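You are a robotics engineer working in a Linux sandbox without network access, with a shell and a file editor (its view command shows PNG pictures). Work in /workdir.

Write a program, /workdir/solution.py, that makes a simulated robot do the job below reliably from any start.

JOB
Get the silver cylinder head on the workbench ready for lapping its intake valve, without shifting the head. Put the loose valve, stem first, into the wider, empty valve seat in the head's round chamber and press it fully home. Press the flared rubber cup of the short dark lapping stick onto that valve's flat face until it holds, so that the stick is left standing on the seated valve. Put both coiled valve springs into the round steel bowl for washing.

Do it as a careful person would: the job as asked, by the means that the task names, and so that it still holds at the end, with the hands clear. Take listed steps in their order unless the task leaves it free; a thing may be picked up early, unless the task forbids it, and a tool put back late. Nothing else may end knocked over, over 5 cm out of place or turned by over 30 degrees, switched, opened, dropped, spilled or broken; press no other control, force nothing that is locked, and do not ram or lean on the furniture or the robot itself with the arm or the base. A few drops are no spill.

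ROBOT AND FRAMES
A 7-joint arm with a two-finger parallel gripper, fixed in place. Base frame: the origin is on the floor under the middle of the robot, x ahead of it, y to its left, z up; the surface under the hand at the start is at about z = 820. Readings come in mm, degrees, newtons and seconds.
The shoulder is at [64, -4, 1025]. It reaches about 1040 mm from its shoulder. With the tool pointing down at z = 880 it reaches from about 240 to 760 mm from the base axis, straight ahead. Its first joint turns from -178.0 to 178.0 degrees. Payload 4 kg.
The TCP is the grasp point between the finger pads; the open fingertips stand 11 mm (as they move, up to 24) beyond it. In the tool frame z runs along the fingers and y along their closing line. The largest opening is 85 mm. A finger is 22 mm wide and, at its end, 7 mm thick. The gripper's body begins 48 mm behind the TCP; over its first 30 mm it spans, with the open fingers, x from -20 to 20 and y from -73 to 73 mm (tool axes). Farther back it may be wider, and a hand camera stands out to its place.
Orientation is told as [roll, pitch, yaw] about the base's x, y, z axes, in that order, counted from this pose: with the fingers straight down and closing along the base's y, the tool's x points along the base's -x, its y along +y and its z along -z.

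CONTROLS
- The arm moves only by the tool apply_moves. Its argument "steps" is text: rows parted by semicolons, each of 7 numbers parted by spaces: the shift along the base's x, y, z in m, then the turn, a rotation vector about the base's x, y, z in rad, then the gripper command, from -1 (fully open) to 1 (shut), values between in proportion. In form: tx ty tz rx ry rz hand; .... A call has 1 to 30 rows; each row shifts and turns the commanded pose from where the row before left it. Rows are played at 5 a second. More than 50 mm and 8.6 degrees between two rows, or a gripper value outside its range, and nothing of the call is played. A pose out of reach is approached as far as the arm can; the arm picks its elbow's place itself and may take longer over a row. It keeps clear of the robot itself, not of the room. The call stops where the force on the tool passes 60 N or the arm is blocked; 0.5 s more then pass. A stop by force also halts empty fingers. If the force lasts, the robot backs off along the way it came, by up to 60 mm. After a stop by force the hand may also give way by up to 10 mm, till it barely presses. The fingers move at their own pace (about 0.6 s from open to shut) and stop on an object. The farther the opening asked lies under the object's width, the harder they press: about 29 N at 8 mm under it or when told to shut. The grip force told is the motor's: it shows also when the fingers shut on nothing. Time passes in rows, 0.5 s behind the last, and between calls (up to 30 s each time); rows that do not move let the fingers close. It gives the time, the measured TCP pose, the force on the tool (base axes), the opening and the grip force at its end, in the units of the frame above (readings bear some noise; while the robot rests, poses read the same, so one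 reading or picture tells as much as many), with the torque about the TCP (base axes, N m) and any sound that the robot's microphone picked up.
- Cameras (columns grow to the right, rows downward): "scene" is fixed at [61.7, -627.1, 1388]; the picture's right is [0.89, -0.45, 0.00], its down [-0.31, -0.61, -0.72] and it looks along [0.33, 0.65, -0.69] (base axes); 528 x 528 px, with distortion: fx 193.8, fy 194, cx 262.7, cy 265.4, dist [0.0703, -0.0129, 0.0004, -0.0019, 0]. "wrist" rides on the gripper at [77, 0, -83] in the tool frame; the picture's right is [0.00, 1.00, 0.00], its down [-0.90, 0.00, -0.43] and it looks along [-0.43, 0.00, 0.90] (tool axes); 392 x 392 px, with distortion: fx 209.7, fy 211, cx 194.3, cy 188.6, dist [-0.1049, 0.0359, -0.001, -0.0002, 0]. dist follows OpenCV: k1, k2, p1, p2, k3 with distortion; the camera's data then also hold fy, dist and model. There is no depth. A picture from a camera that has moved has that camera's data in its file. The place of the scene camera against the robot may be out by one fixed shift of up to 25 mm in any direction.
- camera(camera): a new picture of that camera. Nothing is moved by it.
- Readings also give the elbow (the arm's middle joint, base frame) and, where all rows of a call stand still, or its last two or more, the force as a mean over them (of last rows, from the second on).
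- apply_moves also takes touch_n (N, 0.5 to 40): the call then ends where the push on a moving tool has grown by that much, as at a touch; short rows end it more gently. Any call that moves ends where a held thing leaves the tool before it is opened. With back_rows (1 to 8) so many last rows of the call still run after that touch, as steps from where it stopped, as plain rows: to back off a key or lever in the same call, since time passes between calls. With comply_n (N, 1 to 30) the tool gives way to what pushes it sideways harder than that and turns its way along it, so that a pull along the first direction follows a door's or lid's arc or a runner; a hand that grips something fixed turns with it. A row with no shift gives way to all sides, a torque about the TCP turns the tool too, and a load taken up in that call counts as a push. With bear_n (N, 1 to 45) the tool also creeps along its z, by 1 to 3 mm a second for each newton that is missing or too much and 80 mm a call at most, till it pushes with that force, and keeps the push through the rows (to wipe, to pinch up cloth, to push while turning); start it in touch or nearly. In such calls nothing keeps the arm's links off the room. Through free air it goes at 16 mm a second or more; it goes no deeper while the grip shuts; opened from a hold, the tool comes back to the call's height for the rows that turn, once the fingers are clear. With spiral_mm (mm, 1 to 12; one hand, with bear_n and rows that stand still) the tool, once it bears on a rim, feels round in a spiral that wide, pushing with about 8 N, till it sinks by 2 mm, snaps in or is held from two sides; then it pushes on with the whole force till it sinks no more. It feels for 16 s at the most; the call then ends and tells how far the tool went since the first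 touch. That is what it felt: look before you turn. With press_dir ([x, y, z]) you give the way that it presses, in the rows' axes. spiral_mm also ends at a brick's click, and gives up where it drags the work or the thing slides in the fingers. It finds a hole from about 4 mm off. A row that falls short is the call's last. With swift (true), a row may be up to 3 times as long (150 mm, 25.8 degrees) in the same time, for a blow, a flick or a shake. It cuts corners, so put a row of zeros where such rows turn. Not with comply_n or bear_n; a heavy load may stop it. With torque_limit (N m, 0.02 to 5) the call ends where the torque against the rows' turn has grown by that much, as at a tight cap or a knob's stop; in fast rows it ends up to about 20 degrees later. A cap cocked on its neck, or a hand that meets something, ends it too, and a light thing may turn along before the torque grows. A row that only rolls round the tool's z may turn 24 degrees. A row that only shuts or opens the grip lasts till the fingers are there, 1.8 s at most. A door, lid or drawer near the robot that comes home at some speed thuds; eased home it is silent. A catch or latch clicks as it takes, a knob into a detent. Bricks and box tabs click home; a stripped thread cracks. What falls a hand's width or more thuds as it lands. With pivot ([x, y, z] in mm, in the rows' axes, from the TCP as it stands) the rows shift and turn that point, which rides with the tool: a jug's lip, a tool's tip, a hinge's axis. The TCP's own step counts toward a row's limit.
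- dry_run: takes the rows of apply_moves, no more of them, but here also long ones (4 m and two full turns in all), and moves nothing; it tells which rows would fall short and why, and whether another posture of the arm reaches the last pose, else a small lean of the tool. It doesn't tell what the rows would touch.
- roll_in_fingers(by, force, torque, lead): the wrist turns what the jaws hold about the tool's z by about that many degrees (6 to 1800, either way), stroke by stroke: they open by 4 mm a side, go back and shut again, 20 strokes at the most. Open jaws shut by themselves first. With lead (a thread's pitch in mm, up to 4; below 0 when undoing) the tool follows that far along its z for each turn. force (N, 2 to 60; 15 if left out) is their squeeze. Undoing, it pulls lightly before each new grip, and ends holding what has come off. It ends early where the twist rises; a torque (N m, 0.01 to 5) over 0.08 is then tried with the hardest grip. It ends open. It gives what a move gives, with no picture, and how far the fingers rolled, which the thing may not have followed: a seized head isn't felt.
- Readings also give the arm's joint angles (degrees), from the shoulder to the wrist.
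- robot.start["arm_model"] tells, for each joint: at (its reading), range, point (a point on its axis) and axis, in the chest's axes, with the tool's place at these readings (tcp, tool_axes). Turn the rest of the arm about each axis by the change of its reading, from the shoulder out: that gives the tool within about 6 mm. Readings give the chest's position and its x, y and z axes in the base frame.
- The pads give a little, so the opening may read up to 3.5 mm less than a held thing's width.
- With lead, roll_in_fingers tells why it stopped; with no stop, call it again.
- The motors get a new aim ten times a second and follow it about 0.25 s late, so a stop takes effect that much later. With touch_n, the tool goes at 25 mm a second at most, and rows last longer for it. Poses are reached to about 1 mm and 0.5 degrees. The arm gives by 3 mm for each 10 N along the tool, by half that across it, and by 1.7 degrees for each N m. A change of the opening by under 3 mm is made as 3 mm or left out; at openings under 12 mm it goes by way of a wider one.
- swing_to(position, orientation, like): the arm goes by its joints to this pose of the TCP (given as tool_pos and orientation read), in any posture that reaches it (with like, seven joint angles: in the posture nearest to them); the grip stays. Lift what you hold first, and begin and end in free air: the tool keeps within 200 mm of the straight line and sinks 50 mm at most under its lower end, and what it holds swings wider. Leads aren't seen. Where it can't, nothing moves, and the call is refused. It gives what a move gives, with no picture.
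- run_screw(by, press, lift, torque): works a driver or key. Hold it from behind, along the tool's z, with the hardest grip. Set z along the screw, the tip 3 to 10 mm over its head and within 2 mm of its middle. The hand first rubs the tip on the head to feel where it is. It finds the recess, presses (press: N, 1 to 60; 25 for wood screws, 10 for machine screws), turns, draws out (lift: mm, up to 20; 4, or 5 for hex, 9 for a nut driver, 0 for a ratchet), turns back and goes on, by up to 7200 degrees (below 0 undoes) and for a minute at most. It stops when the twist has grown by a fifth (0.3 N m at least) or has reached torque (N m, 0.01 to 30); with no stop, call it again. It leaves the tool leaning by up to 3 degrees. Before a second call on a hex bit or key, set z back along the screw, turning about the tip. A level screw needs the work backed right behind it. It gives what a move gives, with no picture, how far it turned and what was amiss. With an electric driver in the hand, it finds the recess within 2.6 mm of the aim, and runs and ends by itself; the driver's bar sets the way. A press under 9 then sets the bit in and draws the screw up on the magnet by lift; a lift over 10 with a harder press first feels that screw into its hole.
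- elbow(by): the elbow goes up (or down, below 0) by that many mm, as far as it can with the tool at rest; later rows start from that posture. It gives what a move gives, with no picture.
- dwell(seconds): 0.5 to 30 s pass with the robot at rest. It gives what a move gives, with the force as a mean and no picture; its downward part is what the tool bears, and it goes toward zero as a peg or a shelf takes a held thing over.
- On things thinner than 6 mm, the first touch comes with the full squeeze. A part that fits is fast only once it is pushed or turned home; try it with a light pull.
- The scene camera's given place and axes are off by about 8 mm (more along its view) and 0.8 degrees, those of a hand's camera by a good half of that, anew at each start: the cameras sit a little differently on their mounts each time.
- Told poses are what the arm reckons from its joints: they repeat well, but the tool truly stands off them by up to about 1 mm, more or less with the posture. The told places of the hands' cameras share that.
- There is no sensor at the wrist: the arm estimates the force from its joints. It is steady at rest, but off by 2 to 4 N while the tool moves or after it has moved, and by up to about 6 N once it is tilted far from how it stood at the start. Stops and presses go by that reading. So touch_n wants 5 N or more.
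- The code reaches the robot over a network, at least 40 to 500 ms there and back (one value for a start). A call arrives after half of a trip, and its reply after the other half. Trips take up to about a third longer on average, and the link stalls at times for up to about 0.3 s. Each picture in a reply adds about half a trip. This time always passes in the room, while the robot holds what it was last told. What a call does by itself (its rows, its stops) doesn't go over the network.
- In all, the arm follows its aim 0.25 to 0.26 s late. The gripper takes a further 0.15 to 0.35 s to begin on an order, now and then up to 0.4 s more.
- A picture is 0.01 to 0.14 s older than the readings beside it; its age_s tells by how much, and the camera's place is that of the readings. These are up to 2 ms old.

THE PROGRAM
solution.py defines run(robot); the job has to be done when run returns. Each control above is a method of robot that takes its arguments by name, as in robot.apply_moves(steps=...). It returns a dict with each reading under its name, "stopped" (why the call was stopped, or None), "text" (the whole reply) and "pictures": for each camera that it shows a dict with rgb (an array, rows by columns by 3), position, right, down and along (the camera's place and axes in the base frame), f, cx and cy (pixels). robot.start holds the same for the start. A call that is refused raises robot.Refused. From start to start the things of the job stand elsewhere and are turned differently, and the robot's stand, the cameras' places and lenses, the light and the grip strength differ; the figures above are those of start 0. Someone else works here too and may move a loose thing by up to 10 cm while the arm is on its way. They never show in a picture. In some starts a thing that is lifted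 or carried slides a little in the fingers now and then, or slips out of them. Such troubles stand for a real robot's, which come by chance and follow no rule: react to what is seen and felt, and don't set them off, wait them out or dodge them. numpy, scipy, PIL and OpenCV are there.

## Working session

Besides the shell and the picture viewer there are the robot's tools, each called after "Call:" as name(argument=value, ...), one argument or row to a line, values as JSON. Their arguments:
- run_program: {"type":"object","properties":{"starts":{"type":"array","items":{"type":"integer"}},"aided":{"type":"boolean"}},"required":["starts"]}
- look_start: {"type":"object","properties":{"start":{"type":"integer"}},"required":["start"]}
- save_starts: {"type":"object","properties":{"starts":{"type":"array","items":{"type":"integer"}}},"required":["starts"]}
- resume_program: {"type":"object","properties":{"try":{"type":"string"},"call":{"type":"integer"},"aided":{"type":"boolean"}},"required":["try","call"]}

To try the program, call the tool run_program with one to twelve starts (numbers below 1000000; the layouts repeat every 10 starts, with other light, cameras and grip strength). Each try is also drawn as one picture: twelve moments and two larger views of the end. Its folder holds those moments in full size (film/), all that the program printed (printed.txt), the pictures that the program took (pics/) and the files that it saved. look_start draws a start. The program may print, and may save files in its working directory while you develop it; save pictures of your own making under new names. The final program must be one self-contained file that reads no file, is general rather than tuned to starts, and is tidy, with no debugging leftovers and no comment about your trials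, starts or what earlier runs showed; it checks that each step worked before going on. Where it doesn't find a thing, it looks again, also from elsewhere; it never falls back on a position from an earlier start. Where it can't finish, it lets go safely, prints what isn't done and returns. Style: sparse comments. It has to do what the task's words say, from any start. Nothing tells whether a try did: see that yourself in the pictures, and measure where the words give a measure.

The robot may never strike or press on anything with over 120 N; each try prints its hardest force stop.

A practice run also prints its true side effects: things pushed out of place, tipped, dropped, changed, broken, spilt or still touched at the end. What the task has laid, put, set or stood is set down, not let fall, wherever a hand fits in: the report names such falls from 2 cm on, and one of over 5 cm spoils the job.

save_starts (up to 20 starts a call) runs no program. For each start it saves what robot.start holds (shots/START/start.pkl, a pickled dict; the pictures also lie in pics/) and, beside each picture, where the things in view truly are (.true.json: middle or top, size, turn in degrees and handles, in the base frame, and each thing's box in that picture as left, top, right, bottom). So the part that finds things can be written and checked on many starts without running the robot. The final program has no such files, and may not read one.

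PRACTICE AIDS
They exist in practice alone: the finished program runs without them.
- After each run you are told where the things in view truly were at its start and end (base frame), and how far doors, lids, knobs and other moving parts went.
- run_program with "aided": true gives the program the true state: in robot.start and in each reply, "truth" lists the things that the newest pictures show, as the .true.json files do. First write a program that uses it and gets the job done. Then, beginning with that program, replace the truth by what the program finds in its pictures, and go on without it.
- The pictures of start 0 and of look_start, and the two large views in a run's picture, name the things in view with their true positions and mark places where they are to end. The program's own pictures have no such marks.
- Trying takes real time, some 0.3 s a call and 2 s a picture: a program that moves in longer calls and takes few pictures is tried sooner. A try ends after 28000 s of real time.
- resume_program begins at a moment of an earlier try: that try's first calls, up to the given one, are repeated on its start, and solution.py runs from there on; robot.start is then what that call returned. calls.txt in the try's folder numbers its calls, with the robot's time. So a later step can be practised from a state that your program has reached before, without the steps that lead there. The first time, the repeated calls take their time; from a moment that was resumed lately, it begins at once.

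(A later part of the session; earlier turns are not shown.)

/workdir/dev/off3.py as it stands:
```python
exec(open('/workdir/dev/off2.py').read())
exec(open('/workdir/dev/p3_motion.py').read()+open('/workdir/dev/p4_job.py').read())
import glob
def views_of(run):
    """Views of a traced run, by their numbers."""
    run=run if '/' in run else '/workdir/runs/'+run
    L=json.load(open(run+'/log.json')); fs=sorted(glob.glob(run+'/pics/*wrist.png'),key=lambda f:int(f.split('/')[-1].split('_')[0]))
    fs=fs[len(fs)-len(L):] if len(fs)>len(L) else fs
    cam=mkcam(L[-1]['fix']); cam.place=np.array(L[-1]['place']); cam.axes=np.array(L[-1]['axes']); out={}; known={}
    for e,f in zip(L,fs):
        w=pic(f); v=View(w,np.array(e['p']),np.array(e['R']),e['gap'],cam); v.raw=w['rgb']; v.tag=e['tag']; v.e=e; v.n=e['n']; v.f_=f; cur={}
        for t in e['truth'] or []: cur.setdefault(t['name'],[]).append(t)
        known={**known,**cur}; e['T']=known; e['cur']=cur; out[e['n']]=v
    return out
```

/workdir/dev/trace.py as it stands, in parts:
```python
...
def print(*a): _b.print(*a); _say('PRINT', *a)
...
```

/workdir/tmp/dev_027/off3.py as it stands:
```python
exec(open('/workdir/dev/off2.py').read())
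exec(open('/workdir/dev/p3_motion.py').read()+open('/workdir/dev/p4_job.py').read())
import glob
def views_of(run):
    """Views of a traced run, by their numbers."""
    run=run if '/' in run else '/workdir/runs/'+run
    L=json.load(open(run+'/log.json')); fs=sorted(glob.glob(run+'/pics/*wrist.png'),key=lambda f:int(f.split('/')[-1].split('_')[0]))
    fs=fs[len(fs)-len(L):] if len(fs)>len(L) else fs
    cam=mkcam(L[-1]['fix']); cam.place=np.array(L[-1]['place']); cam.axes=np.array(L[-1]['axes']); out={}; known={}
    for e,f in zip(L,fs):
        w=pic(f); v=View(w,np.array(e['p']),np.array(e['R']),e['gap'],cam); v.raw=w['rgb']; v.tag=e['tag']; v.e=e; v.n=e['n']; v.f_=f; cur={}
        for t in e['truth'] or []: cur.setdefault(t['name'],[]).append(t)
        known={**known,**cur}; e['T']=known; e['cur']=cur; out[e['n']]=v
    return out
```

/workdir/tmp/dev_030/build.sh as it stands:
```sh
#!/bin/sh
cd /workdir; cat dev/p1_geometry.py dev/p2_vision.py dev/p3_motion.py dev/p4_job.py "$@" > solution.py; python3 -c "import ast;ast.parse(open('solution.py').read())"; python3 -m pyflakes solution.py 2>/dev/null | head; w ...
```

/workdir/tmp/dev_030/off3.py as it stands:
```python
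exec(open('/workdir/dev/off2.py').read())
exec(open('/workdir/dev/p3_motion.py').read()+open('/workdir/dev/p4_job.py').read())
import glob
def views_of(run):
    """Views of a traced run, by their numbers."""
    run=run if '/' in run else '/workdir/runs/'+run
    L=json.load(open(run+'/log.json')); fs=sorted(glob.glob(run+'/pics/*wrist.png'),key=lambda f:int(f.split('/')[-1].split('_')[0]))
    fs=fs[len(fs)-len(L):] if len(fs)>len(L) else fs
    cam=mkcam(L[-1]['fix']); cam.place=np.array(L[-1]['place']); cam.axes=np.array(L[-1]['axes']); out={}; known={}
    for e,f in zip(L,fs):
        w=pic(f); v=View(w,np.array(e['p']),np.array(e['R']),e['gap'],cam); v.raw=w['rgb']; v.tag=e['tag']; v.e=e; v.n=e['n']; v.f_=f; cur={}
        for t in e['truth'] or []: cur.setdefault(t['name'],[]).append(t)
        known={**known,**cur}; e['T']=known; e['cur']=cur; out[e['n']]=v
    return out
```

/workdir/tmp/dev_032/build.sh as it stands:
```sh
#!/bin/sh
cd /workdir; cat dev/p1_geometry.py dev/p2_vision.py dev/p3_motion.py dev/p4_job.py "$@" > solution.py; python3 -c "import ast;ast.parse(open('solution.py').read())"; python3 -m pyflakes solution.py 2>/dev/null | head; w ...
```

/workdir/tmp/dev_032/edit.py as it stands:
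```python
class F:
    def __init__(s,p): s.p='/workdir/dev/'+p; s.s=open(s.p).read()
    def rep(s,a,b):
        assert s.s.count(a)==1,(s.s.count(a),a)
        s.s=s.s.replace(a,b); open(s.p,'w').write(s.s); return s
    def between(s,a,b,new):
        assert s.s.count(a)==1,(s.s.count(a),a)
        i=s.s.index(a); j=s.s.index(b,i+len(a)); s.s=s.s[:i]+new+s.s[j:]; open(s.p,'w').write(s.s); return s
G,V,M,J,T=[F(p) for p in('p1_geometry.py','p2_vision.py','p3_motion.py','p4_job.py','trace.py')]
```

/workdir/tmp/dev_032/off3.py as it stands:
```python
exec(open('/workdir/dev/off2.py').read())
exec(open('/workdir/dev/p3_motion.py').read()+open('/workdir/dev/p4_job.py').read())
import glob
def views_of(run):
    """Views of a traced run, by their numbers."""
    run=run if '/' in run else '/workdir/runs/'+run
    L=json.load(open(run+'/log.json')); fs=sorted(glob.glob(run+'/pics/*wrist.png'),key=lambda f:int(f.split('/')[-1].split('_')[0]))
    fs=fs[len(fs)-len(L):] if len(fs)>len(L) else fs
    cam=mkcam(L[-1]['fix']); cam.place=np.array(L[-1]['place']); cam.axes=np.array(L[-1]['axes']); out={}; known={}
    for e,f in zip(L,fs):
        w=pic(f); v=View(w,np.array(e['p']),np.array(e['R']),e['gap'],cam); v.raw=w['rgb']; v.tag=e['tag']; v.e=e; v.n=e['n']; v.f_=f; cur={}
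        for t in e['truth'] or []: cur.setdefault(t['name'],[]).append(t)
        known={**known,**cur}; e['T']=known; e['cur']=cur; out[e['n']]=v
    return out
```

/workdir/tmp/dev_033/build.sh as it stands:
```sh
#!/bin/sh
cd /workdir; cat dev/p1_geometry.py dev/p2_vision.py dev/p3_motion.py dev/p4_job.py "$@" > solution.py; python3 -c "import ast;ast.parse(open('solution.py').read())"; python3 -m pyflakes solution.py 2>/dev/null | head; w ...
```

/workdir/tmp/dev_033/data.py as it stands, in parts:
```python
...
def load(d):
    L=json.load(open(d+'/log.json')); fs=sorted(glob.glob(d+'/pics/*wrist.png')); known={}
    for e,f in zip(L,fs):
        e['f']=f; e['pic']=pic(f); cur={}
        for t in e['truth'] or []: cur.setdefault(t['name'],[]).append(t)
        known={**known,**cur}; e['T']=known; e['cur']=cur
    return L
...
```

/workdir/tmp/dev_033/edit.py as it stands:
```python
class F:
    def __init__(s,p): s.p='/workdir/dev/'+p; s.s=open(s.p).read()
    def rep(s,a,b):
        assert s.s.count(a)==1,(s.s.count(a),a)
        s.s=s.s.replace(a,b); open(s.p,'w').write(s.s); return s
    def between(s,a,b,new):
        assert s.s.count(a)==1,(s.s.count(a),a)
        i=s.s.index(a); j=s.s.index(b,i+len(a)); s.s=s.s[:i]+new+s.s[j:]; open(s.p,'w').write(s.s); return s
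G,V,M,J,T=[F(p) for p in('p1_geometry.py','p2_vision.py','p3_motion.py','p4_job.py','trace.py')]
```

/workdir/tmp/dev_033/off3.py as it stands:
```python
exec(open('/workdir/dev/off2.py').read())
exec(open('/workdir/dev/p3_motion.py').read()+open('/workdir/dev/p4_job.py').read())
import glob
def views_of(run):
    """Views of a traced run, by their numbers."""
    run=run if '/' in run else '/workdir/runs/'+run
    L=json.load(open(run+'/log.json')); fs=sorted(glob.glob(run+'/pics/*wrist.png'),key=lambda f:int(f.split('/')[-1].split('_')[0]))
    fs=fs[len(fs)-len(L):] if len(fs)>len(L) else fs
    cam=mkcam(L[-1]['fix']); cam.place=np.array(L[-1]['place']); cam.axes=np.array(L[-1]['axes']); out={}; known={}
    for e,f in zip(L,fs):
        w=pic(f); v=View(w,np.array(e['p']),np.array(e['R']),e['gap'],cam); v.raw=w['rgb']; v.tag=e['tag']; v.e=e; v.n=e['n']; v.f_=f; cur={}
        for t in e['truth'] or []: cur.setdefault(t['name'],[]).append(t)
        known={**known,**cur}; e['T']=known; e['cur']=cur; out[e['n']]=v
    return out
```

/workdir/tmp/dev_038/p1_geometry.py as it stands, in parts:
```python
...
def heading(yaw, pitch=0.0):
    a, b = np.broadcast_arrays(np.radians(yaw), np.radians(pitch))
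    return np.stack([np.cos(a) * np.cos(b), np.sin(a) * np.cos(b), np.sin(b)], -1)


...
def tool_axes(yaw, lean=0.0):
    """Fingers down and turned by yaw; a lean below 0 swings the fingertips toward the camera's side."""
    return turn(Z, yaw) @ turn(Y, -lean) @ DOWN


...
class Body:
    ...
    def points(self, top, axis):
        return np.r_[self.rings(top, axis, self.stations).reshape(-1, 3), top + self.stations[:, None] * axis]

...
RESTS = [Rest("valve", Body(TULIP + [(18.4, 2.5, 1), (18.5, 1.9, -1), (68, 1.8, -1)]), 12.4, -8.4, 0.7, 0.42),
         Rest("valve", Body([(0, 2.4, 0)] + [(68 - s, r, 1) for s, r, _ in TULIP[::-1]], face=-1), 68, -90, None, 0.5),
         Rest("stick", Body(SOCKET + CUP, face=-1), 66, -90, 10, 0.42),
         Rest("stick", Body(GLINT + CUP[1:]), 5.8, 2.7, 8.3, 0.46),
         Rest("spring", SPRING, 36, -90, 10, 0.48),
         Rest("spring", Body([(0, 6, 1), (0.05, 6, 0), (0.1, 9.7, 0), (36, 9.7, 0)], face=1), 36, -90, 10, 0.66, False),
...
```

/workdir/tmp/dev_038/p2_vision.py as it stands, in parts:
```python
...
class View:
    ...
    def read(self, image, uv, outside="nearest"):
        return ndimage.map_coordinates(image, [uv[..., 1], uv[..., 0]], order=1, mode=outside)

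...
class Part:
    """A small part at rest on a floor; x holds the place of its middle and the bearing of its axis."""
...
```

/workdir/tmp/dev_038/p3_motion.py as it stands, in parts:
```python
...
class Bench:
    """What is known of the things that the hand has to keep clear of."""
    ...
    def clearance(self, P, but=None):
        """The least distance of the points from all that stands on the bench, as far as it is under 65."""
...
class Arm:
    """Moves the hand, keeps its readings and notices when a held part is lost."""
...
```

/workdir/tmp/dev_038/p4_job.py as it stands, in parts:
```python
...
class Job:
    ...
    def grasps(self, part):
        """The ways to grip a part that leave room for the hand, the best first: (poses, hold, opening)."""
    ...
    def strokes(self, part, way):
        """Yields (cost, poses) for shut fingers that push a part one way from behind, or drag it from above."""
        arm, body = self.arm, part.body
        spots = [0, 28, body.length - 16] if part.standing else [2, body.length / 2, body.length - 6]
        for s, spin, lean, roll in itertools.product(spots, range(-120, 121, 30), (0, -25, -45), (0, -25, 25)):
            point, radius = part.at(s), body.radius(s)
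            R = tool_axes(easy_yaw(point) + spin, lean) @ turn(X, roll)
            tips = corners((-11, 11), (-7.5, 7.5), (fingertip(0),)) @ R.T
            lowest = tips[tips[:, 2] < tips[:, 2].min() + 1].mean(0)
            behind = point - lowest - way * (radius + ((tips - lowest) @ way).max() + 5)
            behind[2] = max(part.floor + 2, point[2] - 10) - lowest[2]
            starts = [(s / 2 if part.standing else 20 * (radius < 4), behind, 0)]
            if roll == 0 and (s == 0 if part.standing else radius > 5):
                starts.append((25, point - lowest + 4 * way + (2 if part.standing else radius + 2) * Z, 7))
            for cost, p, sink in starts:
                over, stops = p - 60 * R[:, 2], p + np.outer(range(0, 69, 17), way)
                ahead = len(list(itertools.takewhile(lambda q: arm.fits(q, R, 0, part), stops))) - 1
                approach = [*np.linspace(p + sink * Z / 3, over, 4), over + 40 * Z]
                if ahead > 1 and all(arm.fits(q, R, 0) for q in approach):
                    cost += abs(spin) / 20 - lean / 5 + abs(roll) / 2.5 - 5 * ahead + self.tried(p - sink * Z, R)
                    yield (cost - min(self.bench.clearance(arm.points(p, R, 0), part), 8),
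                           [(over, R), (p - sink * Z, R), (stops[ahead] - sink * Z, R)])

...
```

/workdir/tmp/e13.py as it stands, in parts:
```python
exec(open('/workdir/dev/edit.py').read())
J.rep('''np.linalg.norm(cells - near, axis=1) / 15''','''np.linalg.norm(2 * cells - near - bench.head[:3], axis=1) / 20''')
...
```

```bash
cd /workdir && sed -n '1,14p;72,79p;89,90p;95,106p;166,167p' runs/041_start77124/trace.txt | grep -v "candidates" | sed 's/  */ /g' | cut -c1-200; grep "find_tray" runs/041_start77124/trace.txt | sed 's/.*None//' | sed 's/  */ /g' | tr '\n' ' '
```

```text
 0.0 find_head
 0.0 unwind [ -57.2 3.9 3. 91.4 -0.2 84.7 -119.8] [71.00, -27.00, 1445.10] [ 232.7 -295.4 1106.2]
 6.6 unwound [-54.6 8.6 -17.3 88.6 3.8 65.1 -3.3]
 21.9 = sweep 460 -18 [40, 13, -14, -41] -> [V1, V2, V3]
 63.3 = calibrate [V1, V2, V3, V4, V5, V6] -> True [ 523.37 -180.15 909.66 -0.13] [ 5.47 -1.78 4.43 -0.03 0.6 0.3 ]
 63.3 = find_tray [V1, V2, V3, V4, V9, V10] -> None [ 400.64 -503.78 863.66 96.21]
 63.3 = rough_bowls [V1, V2, V3, V4, V9, V10] -> [[ 319.15 -164.26 878.66 0. ], [ 532.67 -168. 878.66 0. ]]
 63.3 = find_head -> True
 63.3 seat_valve
 71.5 = refit_head [V11] -> [ 523.36 -180.17 909.74 -0.12]
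 71.5 = seat_is_filled -> False
 71.5 fetch valve
 71.5 inspect valve [ 570.47 -351.97 827.09]
 289.1 = bowl_in V28 [ 319.15 -164.26 878.66 0. ] -> [ 317.96 -164.82 878.66 0. ]
 289.1 = look_into_bowl -> []
 289.1 fetch spring
 289.1 inspect spring [ 390.5 -568.68 839.66]
 313.9 = find_tray [V29, V30] [ 390.5 -568.68 839.66] -> None [ 400.14 -509.84 863.66 95.63]
 336.4 lower_into_bowl
 343.1 = rough_bowls [V32] 0.15 [ 317.96 -164.82 878.66 0. ] -> [[ 317.96 -164.82 878.66 0. ], [375.96 -80.82 878.66 0. ]]
 353.2 look_into_bowl
 362.6 = bowl_in V34 [ 317.96 -164.82 878.66 0. ] -> [ 318.06 -164.81 878.66 0. ]
 362.6 = look_into_bowl -> [<spring/S [ 334.2 -154.6 841.7 0. ] 0.24 err[-2.8 -0.6 -0.3]>]
 362.6 fetch spring
 362.6 inspect spring [ 390.01 -570.35 839.66]
 374.9 = find_tray [V35, V36] [ 390.01 -570.35 839.66] -> None [ 399.71 -510.08 863.66 95.99]
 374.9 = inspect -> [<spring/S [ 377.4 -535. 839.7 0. ] 0.45 err[-0.6 -0. -0.3]>]
 374.9 grasp <spring/S [ 377.4 -535. 839.7 0. ] 0.45 err[-0.6 -0. -0.3]>
 374.9 unwind [ 79.9 -75.5 65.3 20.3 59.7 112.2 80.7] [-2.10, -401.00, 1135.10] [ 251.3 -612.4 1040.2]
 392.2 unwound [-56.3 8.8 -19.2 88.6 4.1 65.1 -3.5]
 553.8 lower_into_bowl
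 553.8 PRINT wash_springs: no clear way there
 [ 400.64 -503.78 863.66 96.21]  [ 400.14 -509.84 863.66 95.63]  [ 399.71 -510.08 863.66 95.99]  [ 399.9 -510.38 863.66 95.63]  [ 399.9 -509.95 863.66 96.01]  [ 399.88 -510.14 863.66 95.67]  [ 399.84 -509.53 863.66 95.84] 
```

```bash
cd /workdir && python3 - <<'EOF'
import json,glob,numpy as np
print(json.load(open('runs/041_start77124/pics/000_scene.json'))['position'])
P={}
for f in glob.glob('runs/0[2-4]*/pics/000_scene.json'):
    s=int(f.split('start')[1].split('/')[0]); P[s]=np.array(json.load(open(f))['position'])
A=np.array([p for s,p in P.items() if s%10 in (0,4,5,6,7,8)]); B=np.array([p for s,p in P.items() if s%10 in (1,2,3,9)])
for n,M,t in (('A',A,np.array([385,-570,1200])),('B',B,np.array([710,-70,1200]))):
    print(n,len(M),M.min(0),M.max(0)); d=np.linalg.norm(M-t,axis=1); print(np.sort(d)[:12].round(), M[np.argsort(d)[:5]].round().tolist())
EOF
sed -n '104,108p;158,166p' runs/041_start77124/trace.txt | sed 's/  */ /g' | cut -c1-160
```

```text
[397.5, -486.5, 1379.6]
A 99 [  54.6 -642.2 1378.6] [ 397.5 -483.3 1548.2]
[193. 198. 251. 255. 259. 346. 370. 371. 371. 371. 371. 371.] [[394.0, -630.0, 1383.0], [398.0, -486.0, 1380.0], [235.0, -487.0, 1383.0], [222.0, -489.0, 1379.0], [221.0, -484.0, 1381.0]]
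B 84 [  67.5 -630.8 1382.4] [ 415.   479.4 1562.4]
[536. 537. 537. 537. 537. 537. 538. 538. 538. 538. 539. 539.] [[414.0, -473.0, 1395.0], [411.0, -470.0, 1397.0], [411.0, -472.0, 1394.0], [410.0, -471.0, 1395.0], [414.0, -476.0, 1390.0]]
 374.9 grasp <spring/S [ 377.4 -535. 839.7 0. ] 0.45 err[-0.6 -0. -0.3]>
 374.9 unwind [ 79.9 -75.5 65.3 20.3 59.7 112.2 80.7] [-2.10, -401.00, 1135.10] [ 251.3 -612.4 1040.2]
 392.2 unwound [-56.3 8.8 -19.2 88.6 4.1 65.1 -3.5]
 392.2 grasp <spring/S [ 377.4 -535. 839.7 0. ] 0.45 err[-0.6 -0. -0.3]>
 392.2 nudge <spring/S [ 377.4 -535. 839.7 0. ] 0.45 err[-0.6 -0. -0.3]>
 532.2 grasp <spring/S [ 377.9 -534.8 839.7 0. ] 0.48 err[-0.1 0.2 -0.3]>
 543.0 fit [V49] <spring/S [ 377.3 -534.8 839.7 0. ] 0.20 err[-0.7 0.2 -0.3]>
 544.7 = grip 40.50 -> None 40.80 [ 382.5 -534.9 908.9] R(1,-19.8)
 548.3 = feel [ 381.43 -534.8 861.88] R(1,-20.0) 8 5 -> False [ 381.2 -534.1 861.2] [1.10, -0.40, 1.50]
 551.6 = grip 0 -> None 21.60 [ 381.7 -535. 859.4] R(1,-20.1)
 551.6 HOLD s 10 True roll 0.00
 551.6 = way_out <spring/S [ 377.3 -534.8 839.7 0. ] 0.20 err[-0.7 0.2 -0.3]> -> [0. 0. 0.]
 553.8 = grasp -> True
 553.8 lower_into_bowl
```

View /workdir/runs/041_start77124/film.png

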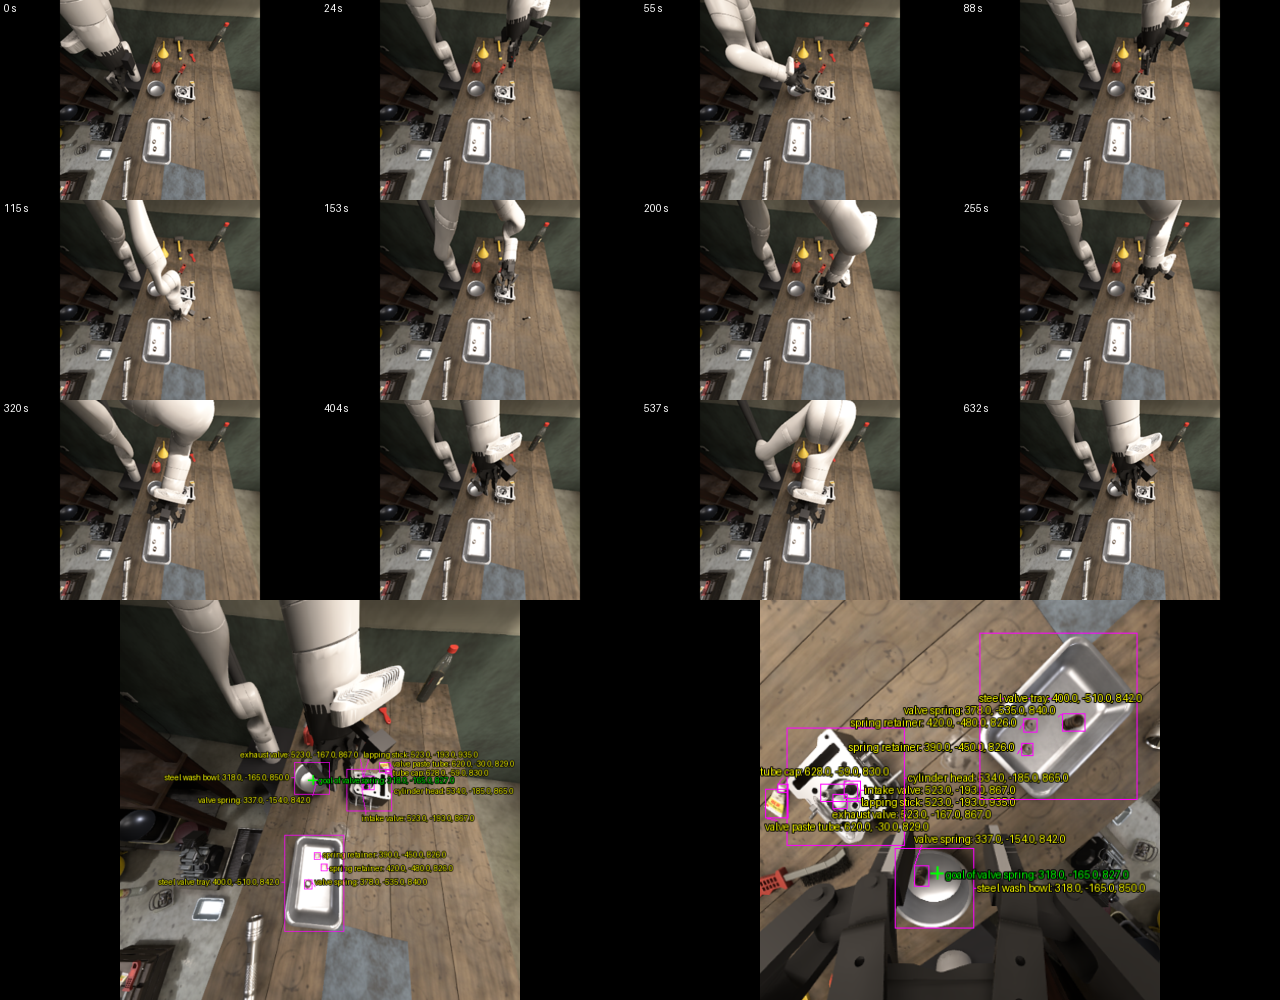

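```bash
cd /workdir; python3 - <<'EOF'
import cv2,glob,json,numpy as np
print(json.load(open('runs/040_start77128/pics/000_scene.json'))['position'])
fs=sorted(glob.glob('/workdir/runs/040_start77128/pics/*wrist.png'),key=lambda f:int(f.split('/')[-1].split('_')[0]))
print(len(fs)); ims=[]
for f in fs[23:29]:
    j=json.load(open(f[:-3]+'json')); q=np.array([628,-204,828.])-j['position']; q=np.array([j['right'],j['down'],j['along']])@q
    uv=(q[:2]/q[2]*j['f']+[j['cx'],j['cy']]); k=int(220*j['f']/q[2])
    im=cv2.resize(cv2.getRectSubPix(cv2.convertScaleAbs(cv2.imread(f),alpha=1.4),(k,k),tuple(map(float,uv))),(300,300),interpolation=cv2.INTER_CUBIC); cv2.putText(im,f[-13:],(3,14),0,0.5,(0,255,255),1); ims.append(im)
cv2.imwrite('/workdir/tmp/a.png',np.vstack([np.hstack(ims[:3]),np.hstack(ims[3:])]))
EOF
```

```text
[69.6, -633.8, 1387.7]
45
```

View /workdir/tmp/a.png

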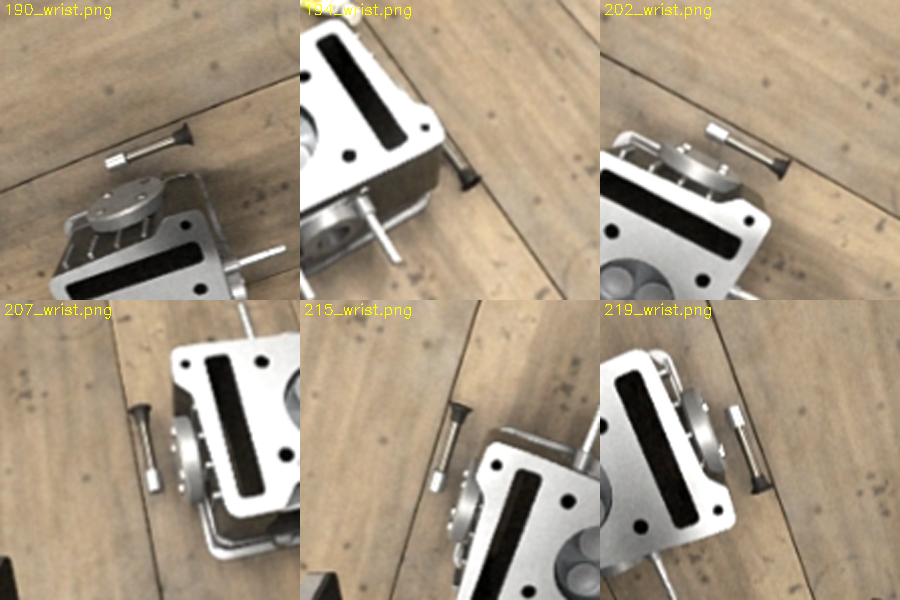

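```bash
cd /workdir && cat dev/cover2.py | head -50; cat > dev/case1.py <<'EOF'
exec(open('/workdir/dev/off3.py').read())
job=Job.__new__(Job); b=job.bench=Bench([69,-633,1388]); b.head=np.array([523.4,-180.2,910,0]); b.bowl=np.array([335,-229,879,0.]); b.tray=np.array([400,-510,864,96.]); job.blocked=[]
a=job.arm=Arm.__new__(Arm); a.bench=b; a.held=None; a.opening=0; a.p=np.array([520,-200,1110.]); a.R=tool_axes(150,-18)
for yaw in (-87,-90,-93):
    part=Part(RESTS[3],[628,-204,yaw],820); b.parts=[part]
    print(yaw,'grasps',len(job.grasps(part)),[ (int(w),round(min(b.clearance(part.points()+k*heading(w),part) for k in (0,15,30,45,60)),1),len(list(job.strokes(part,heading(w))))) for w in range(0,360,30)])
EOF
python3 dev/case1.py
```

```text
# where a part near the tray, the bowl or the head can be gripped or nudged
import sys
src=open('/workdir/dev/cover.py').read(); exec(src[:src.index('def sample')])
def sample(a):
    name,case,seed=a; L=LAY[name]; job=mk(L); job.blocked=[]; b=job.bench; rng=np.random.default_rng(seed*7+len(case))
    kind,where,how=case.split(); rest=next(r for r in RESTS if r.kind==kind and (r.pitch==-90)==(how=='S') and r.grip)
    while True:
        if where in('in','wall','out'): c=to_base(b.tray,[rng.uniform(-150,150),rng.uniform(-110,110),0])
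        elif where=='bowl': c=b.bowl[:3]+rng.uniform(-110,110,3)
        else: c=b.head[:3]+rng.uniform(-130,130,3); 
        if where=='head' and (c-b.head[:3])[:2]@unit(np.array(L['src'].get(kind,L['bowl']))-b.head[:2])<0: continue
        part=Part(rest,[*c[:2],rng.uniform(-180,180)],b.floor_at(c)); g=b.clearance(part.points()); inside=part.floor>820
        if g>-0.5 and inside==(where in('in','wall')) and (where=='in' or g<(3 if where=='wall' else 15)): break
    b.parts=[part]
    g=[o for o in job.grasps(part) if reach(o[0])]
    if g: return a,part.x,'g',g[0]
    try: job.nudge(part)
    except Chosen as c: return a,part.x,'n' if c.args[0] else '-',c.args[0]
if __name__=='__main__':
    n=int(sys.argv[1]); cases=sys.argv[2].split(','); cv2.setNumThreads(1)
    with Pool(2) as P: res=P.map(sample,[(l,k,s) for k in cases for l in 'BA' for s in range(n)],2)
    pickle.dump(res,open('/workdir/tmp/cover2.pkl','wb'))
    for k in cases: print(k,{c:sum(x[2]==c for x in res if x[0][1]==k) for c in 'gn-'})
-87 grasps 0 [(0, 11.5, 0), (30, 11.5, 0), (60, 11.5, 0), (90, 9.7, 0), (120, -20.0, 0), (150, -36.9, 0), (180, -47.9, 0), (210, -32.4, 0), (240, -10.4, 0), (270, 11.5, 0), (300, 11.5, 0), (330, 11.5, 0)]
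-90 grasps 0 [(0, 9.9, 0), (30, 9.9, 0), (60, 9.9, 0), (90, 7.9, 0), (120, -21.8, 0), (150, -37.0, 0), (180, -46.5, 0), (210, -32.3, 0), (240, -10.4, 0), (270, 9.9, 0), (300, 9.9, 0), (330, 9.9, 0)]
-93 grasps 0 [(0, 8.2, 0), (30, 8.2, 0), (60, 8.2, 0), (90, 6.2, 0), (120, -23.5, 0), (150, -37.5, 0), (180, -45.3, 0), (210, -32.4, 0), (240, -10.4, 0), (270, 8.2, 0), (300, 8.2, 0), (330, 8.2, 0)]
```

```bash
cd /workdir && dev/build.sh >/dev/null; time python3 dev/cover2.py 14 "stick head L,valve head L,spring head L" && python3 - <<'EOF'
exec(open('/workdir/dev/edit.py').read())
J.rep('''        for s, spin, lean, roll in itertools.product(spots, range(-120, 121, 30), (0, -25, -45), (0, -25, 25)):
''','''        leans, rolls = (0, -12, 12, -25, -45), (0, -12, 12, -25, 25)
        for s, spin, lean, roll in itertools.product(spots, range(-150, 151, 30), leans, rolls):
''')
J.rep("cost += abs(spin) / 20 - lean / 5 + abs(roll) / 2.5","cost += abs(spin) / 20 + abs(lean) / 5 + abs(roll) / 2.5")
EOF
time python3 dev/case1.py; time python3 dev/cover2.py 14 "stick head L,valve head L,spring head L"
```

```text
stick head L {'g': 17, 'n': 11, '-': 0}
valve head L {'g': 18, 'n': 8, '-': 2}
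spring head L {'g': 20, 'n': 8, '-': 0}
-87 grasps 0 [(0, 11.5, 0), (30, 11.5, 0), (60, 11.5, 0), (90, 9.7, 0), (120, -20.0, 0), (150, -36.9, 0), (180, -47.9, 0), (210, -32.4, 0), (240, -10.4, 0), (270, 11.5, 1), (300, 11.5, 0), (330, 11.5, 0)]
-90 grasps 0 [(0, 9.9, 0), (30, 9.9, 0), (60, 9.9, 0), (90, 7.9, 0), (120, -21.8, 0), (150, -37.0, 0), (180, -46.5, 0), (210, -32.3, 0), (240, -10.4, 0), (270, 9.9, 1), (300, 9.9, 0), (330, 9.9, 0)]
-93 grasps 0 [(0, 8.2, 0), (30, 8.2, 0), (60, 8.2, 0), (90, 6.2, 0), (120, -23.5, 0), (150, -37.5, 0), (180, -45.3, 0), (210, -32.4, 0), (240, -10.4, 0), (270, 8.2, 1), (300, 8.2, 0), (330, 8.2, 0)]
stick head L {'g': 17, 'n': 11, '-': 0}
valve head L {'g': 18, 'n': 8, '-': 2}
spring head L {'g': 20, 'n': 8, '-': 0}
real	1m38.279s
user	3m13.177s
sys	0m0.217s

real	0m55.035s
user	0m55.062s
sys	0m0.137s

real	3m59.012s
user	7m52.059s
sys	0m0.191s
```

```bash
cd /workdir; ls; ls dev; cat dev/build.sh; diff dev/p4_job.py tmp/dev_038/p4_job.py; wc -l dev/p*.py
```

```text
dev
pics
runs
shots
solution.py
start0
tmp
base.py
build.sh
cands.py
carve.py
case1.py
collect.py
cover.py
cover2.py
crop.py
cropset.py
cview.py
data.py
dbg.py
digest.py
edit.py
ex1.py
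ex2.py
ex3.py
ex4.py
ex5.py
ex6.py
ex7.py
force.py
groups.py
held2.py
helds.py
hull.py
logview.py
maskcmp.py
near.py
off.py
off2.py
off3.py
ondrop.py
p1_geometry.py
p2_vision.py
p3_motion.py
p4_job.py
ret.py
ret2.py
ring.py
ring2.py
ring3.py
sheet.py
show.py
story.py
tags.py
trace.py
traydrop.py
v0.py
v0_old.py
zoom.py
#!/bin/sh
cd /workdir; cat dev/p1_geometry.py dev/p2_vision.py dev/p3_motion.py dev/p4_job.py "$@" > solution.py; python3 -c "import ast;ast.parse(open('solution.py').read())"; python3 -m pyflakes solution.py 2>/dev/null | head; wc -l solution.py
347,348c347
<         leans, rolls = (0, -12, 12, -25, -45), (0, -12, 12, -25, 25)
<         for s, spin, lean, roll in itertools.product(spots, range(-150, 151, 30), leans, rolls):
---
>         for s, spin, lean, roll in itertools.product(spots, range(-120, 121, 30), (0, -25, -45), (0, -25, 25)):
363c362
<                     cost += abs(spin) / 20 + abs(lean) / 5 + abs(roll) / 2.5 - 5 * ahead + self.tried(p - sink * Z, R)
---
>                     cost += abs(spin) / 20 - lean / 5 + abs(roll) / 2.5 - 5 * ahead + self.tried(p - sink * Z, R)
  313 dev/p1_geometry.py
  359 dev/p2_vision.py
  229 dev/p3_motion.py
  659 dev/p4_job.py
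 1560 total
```

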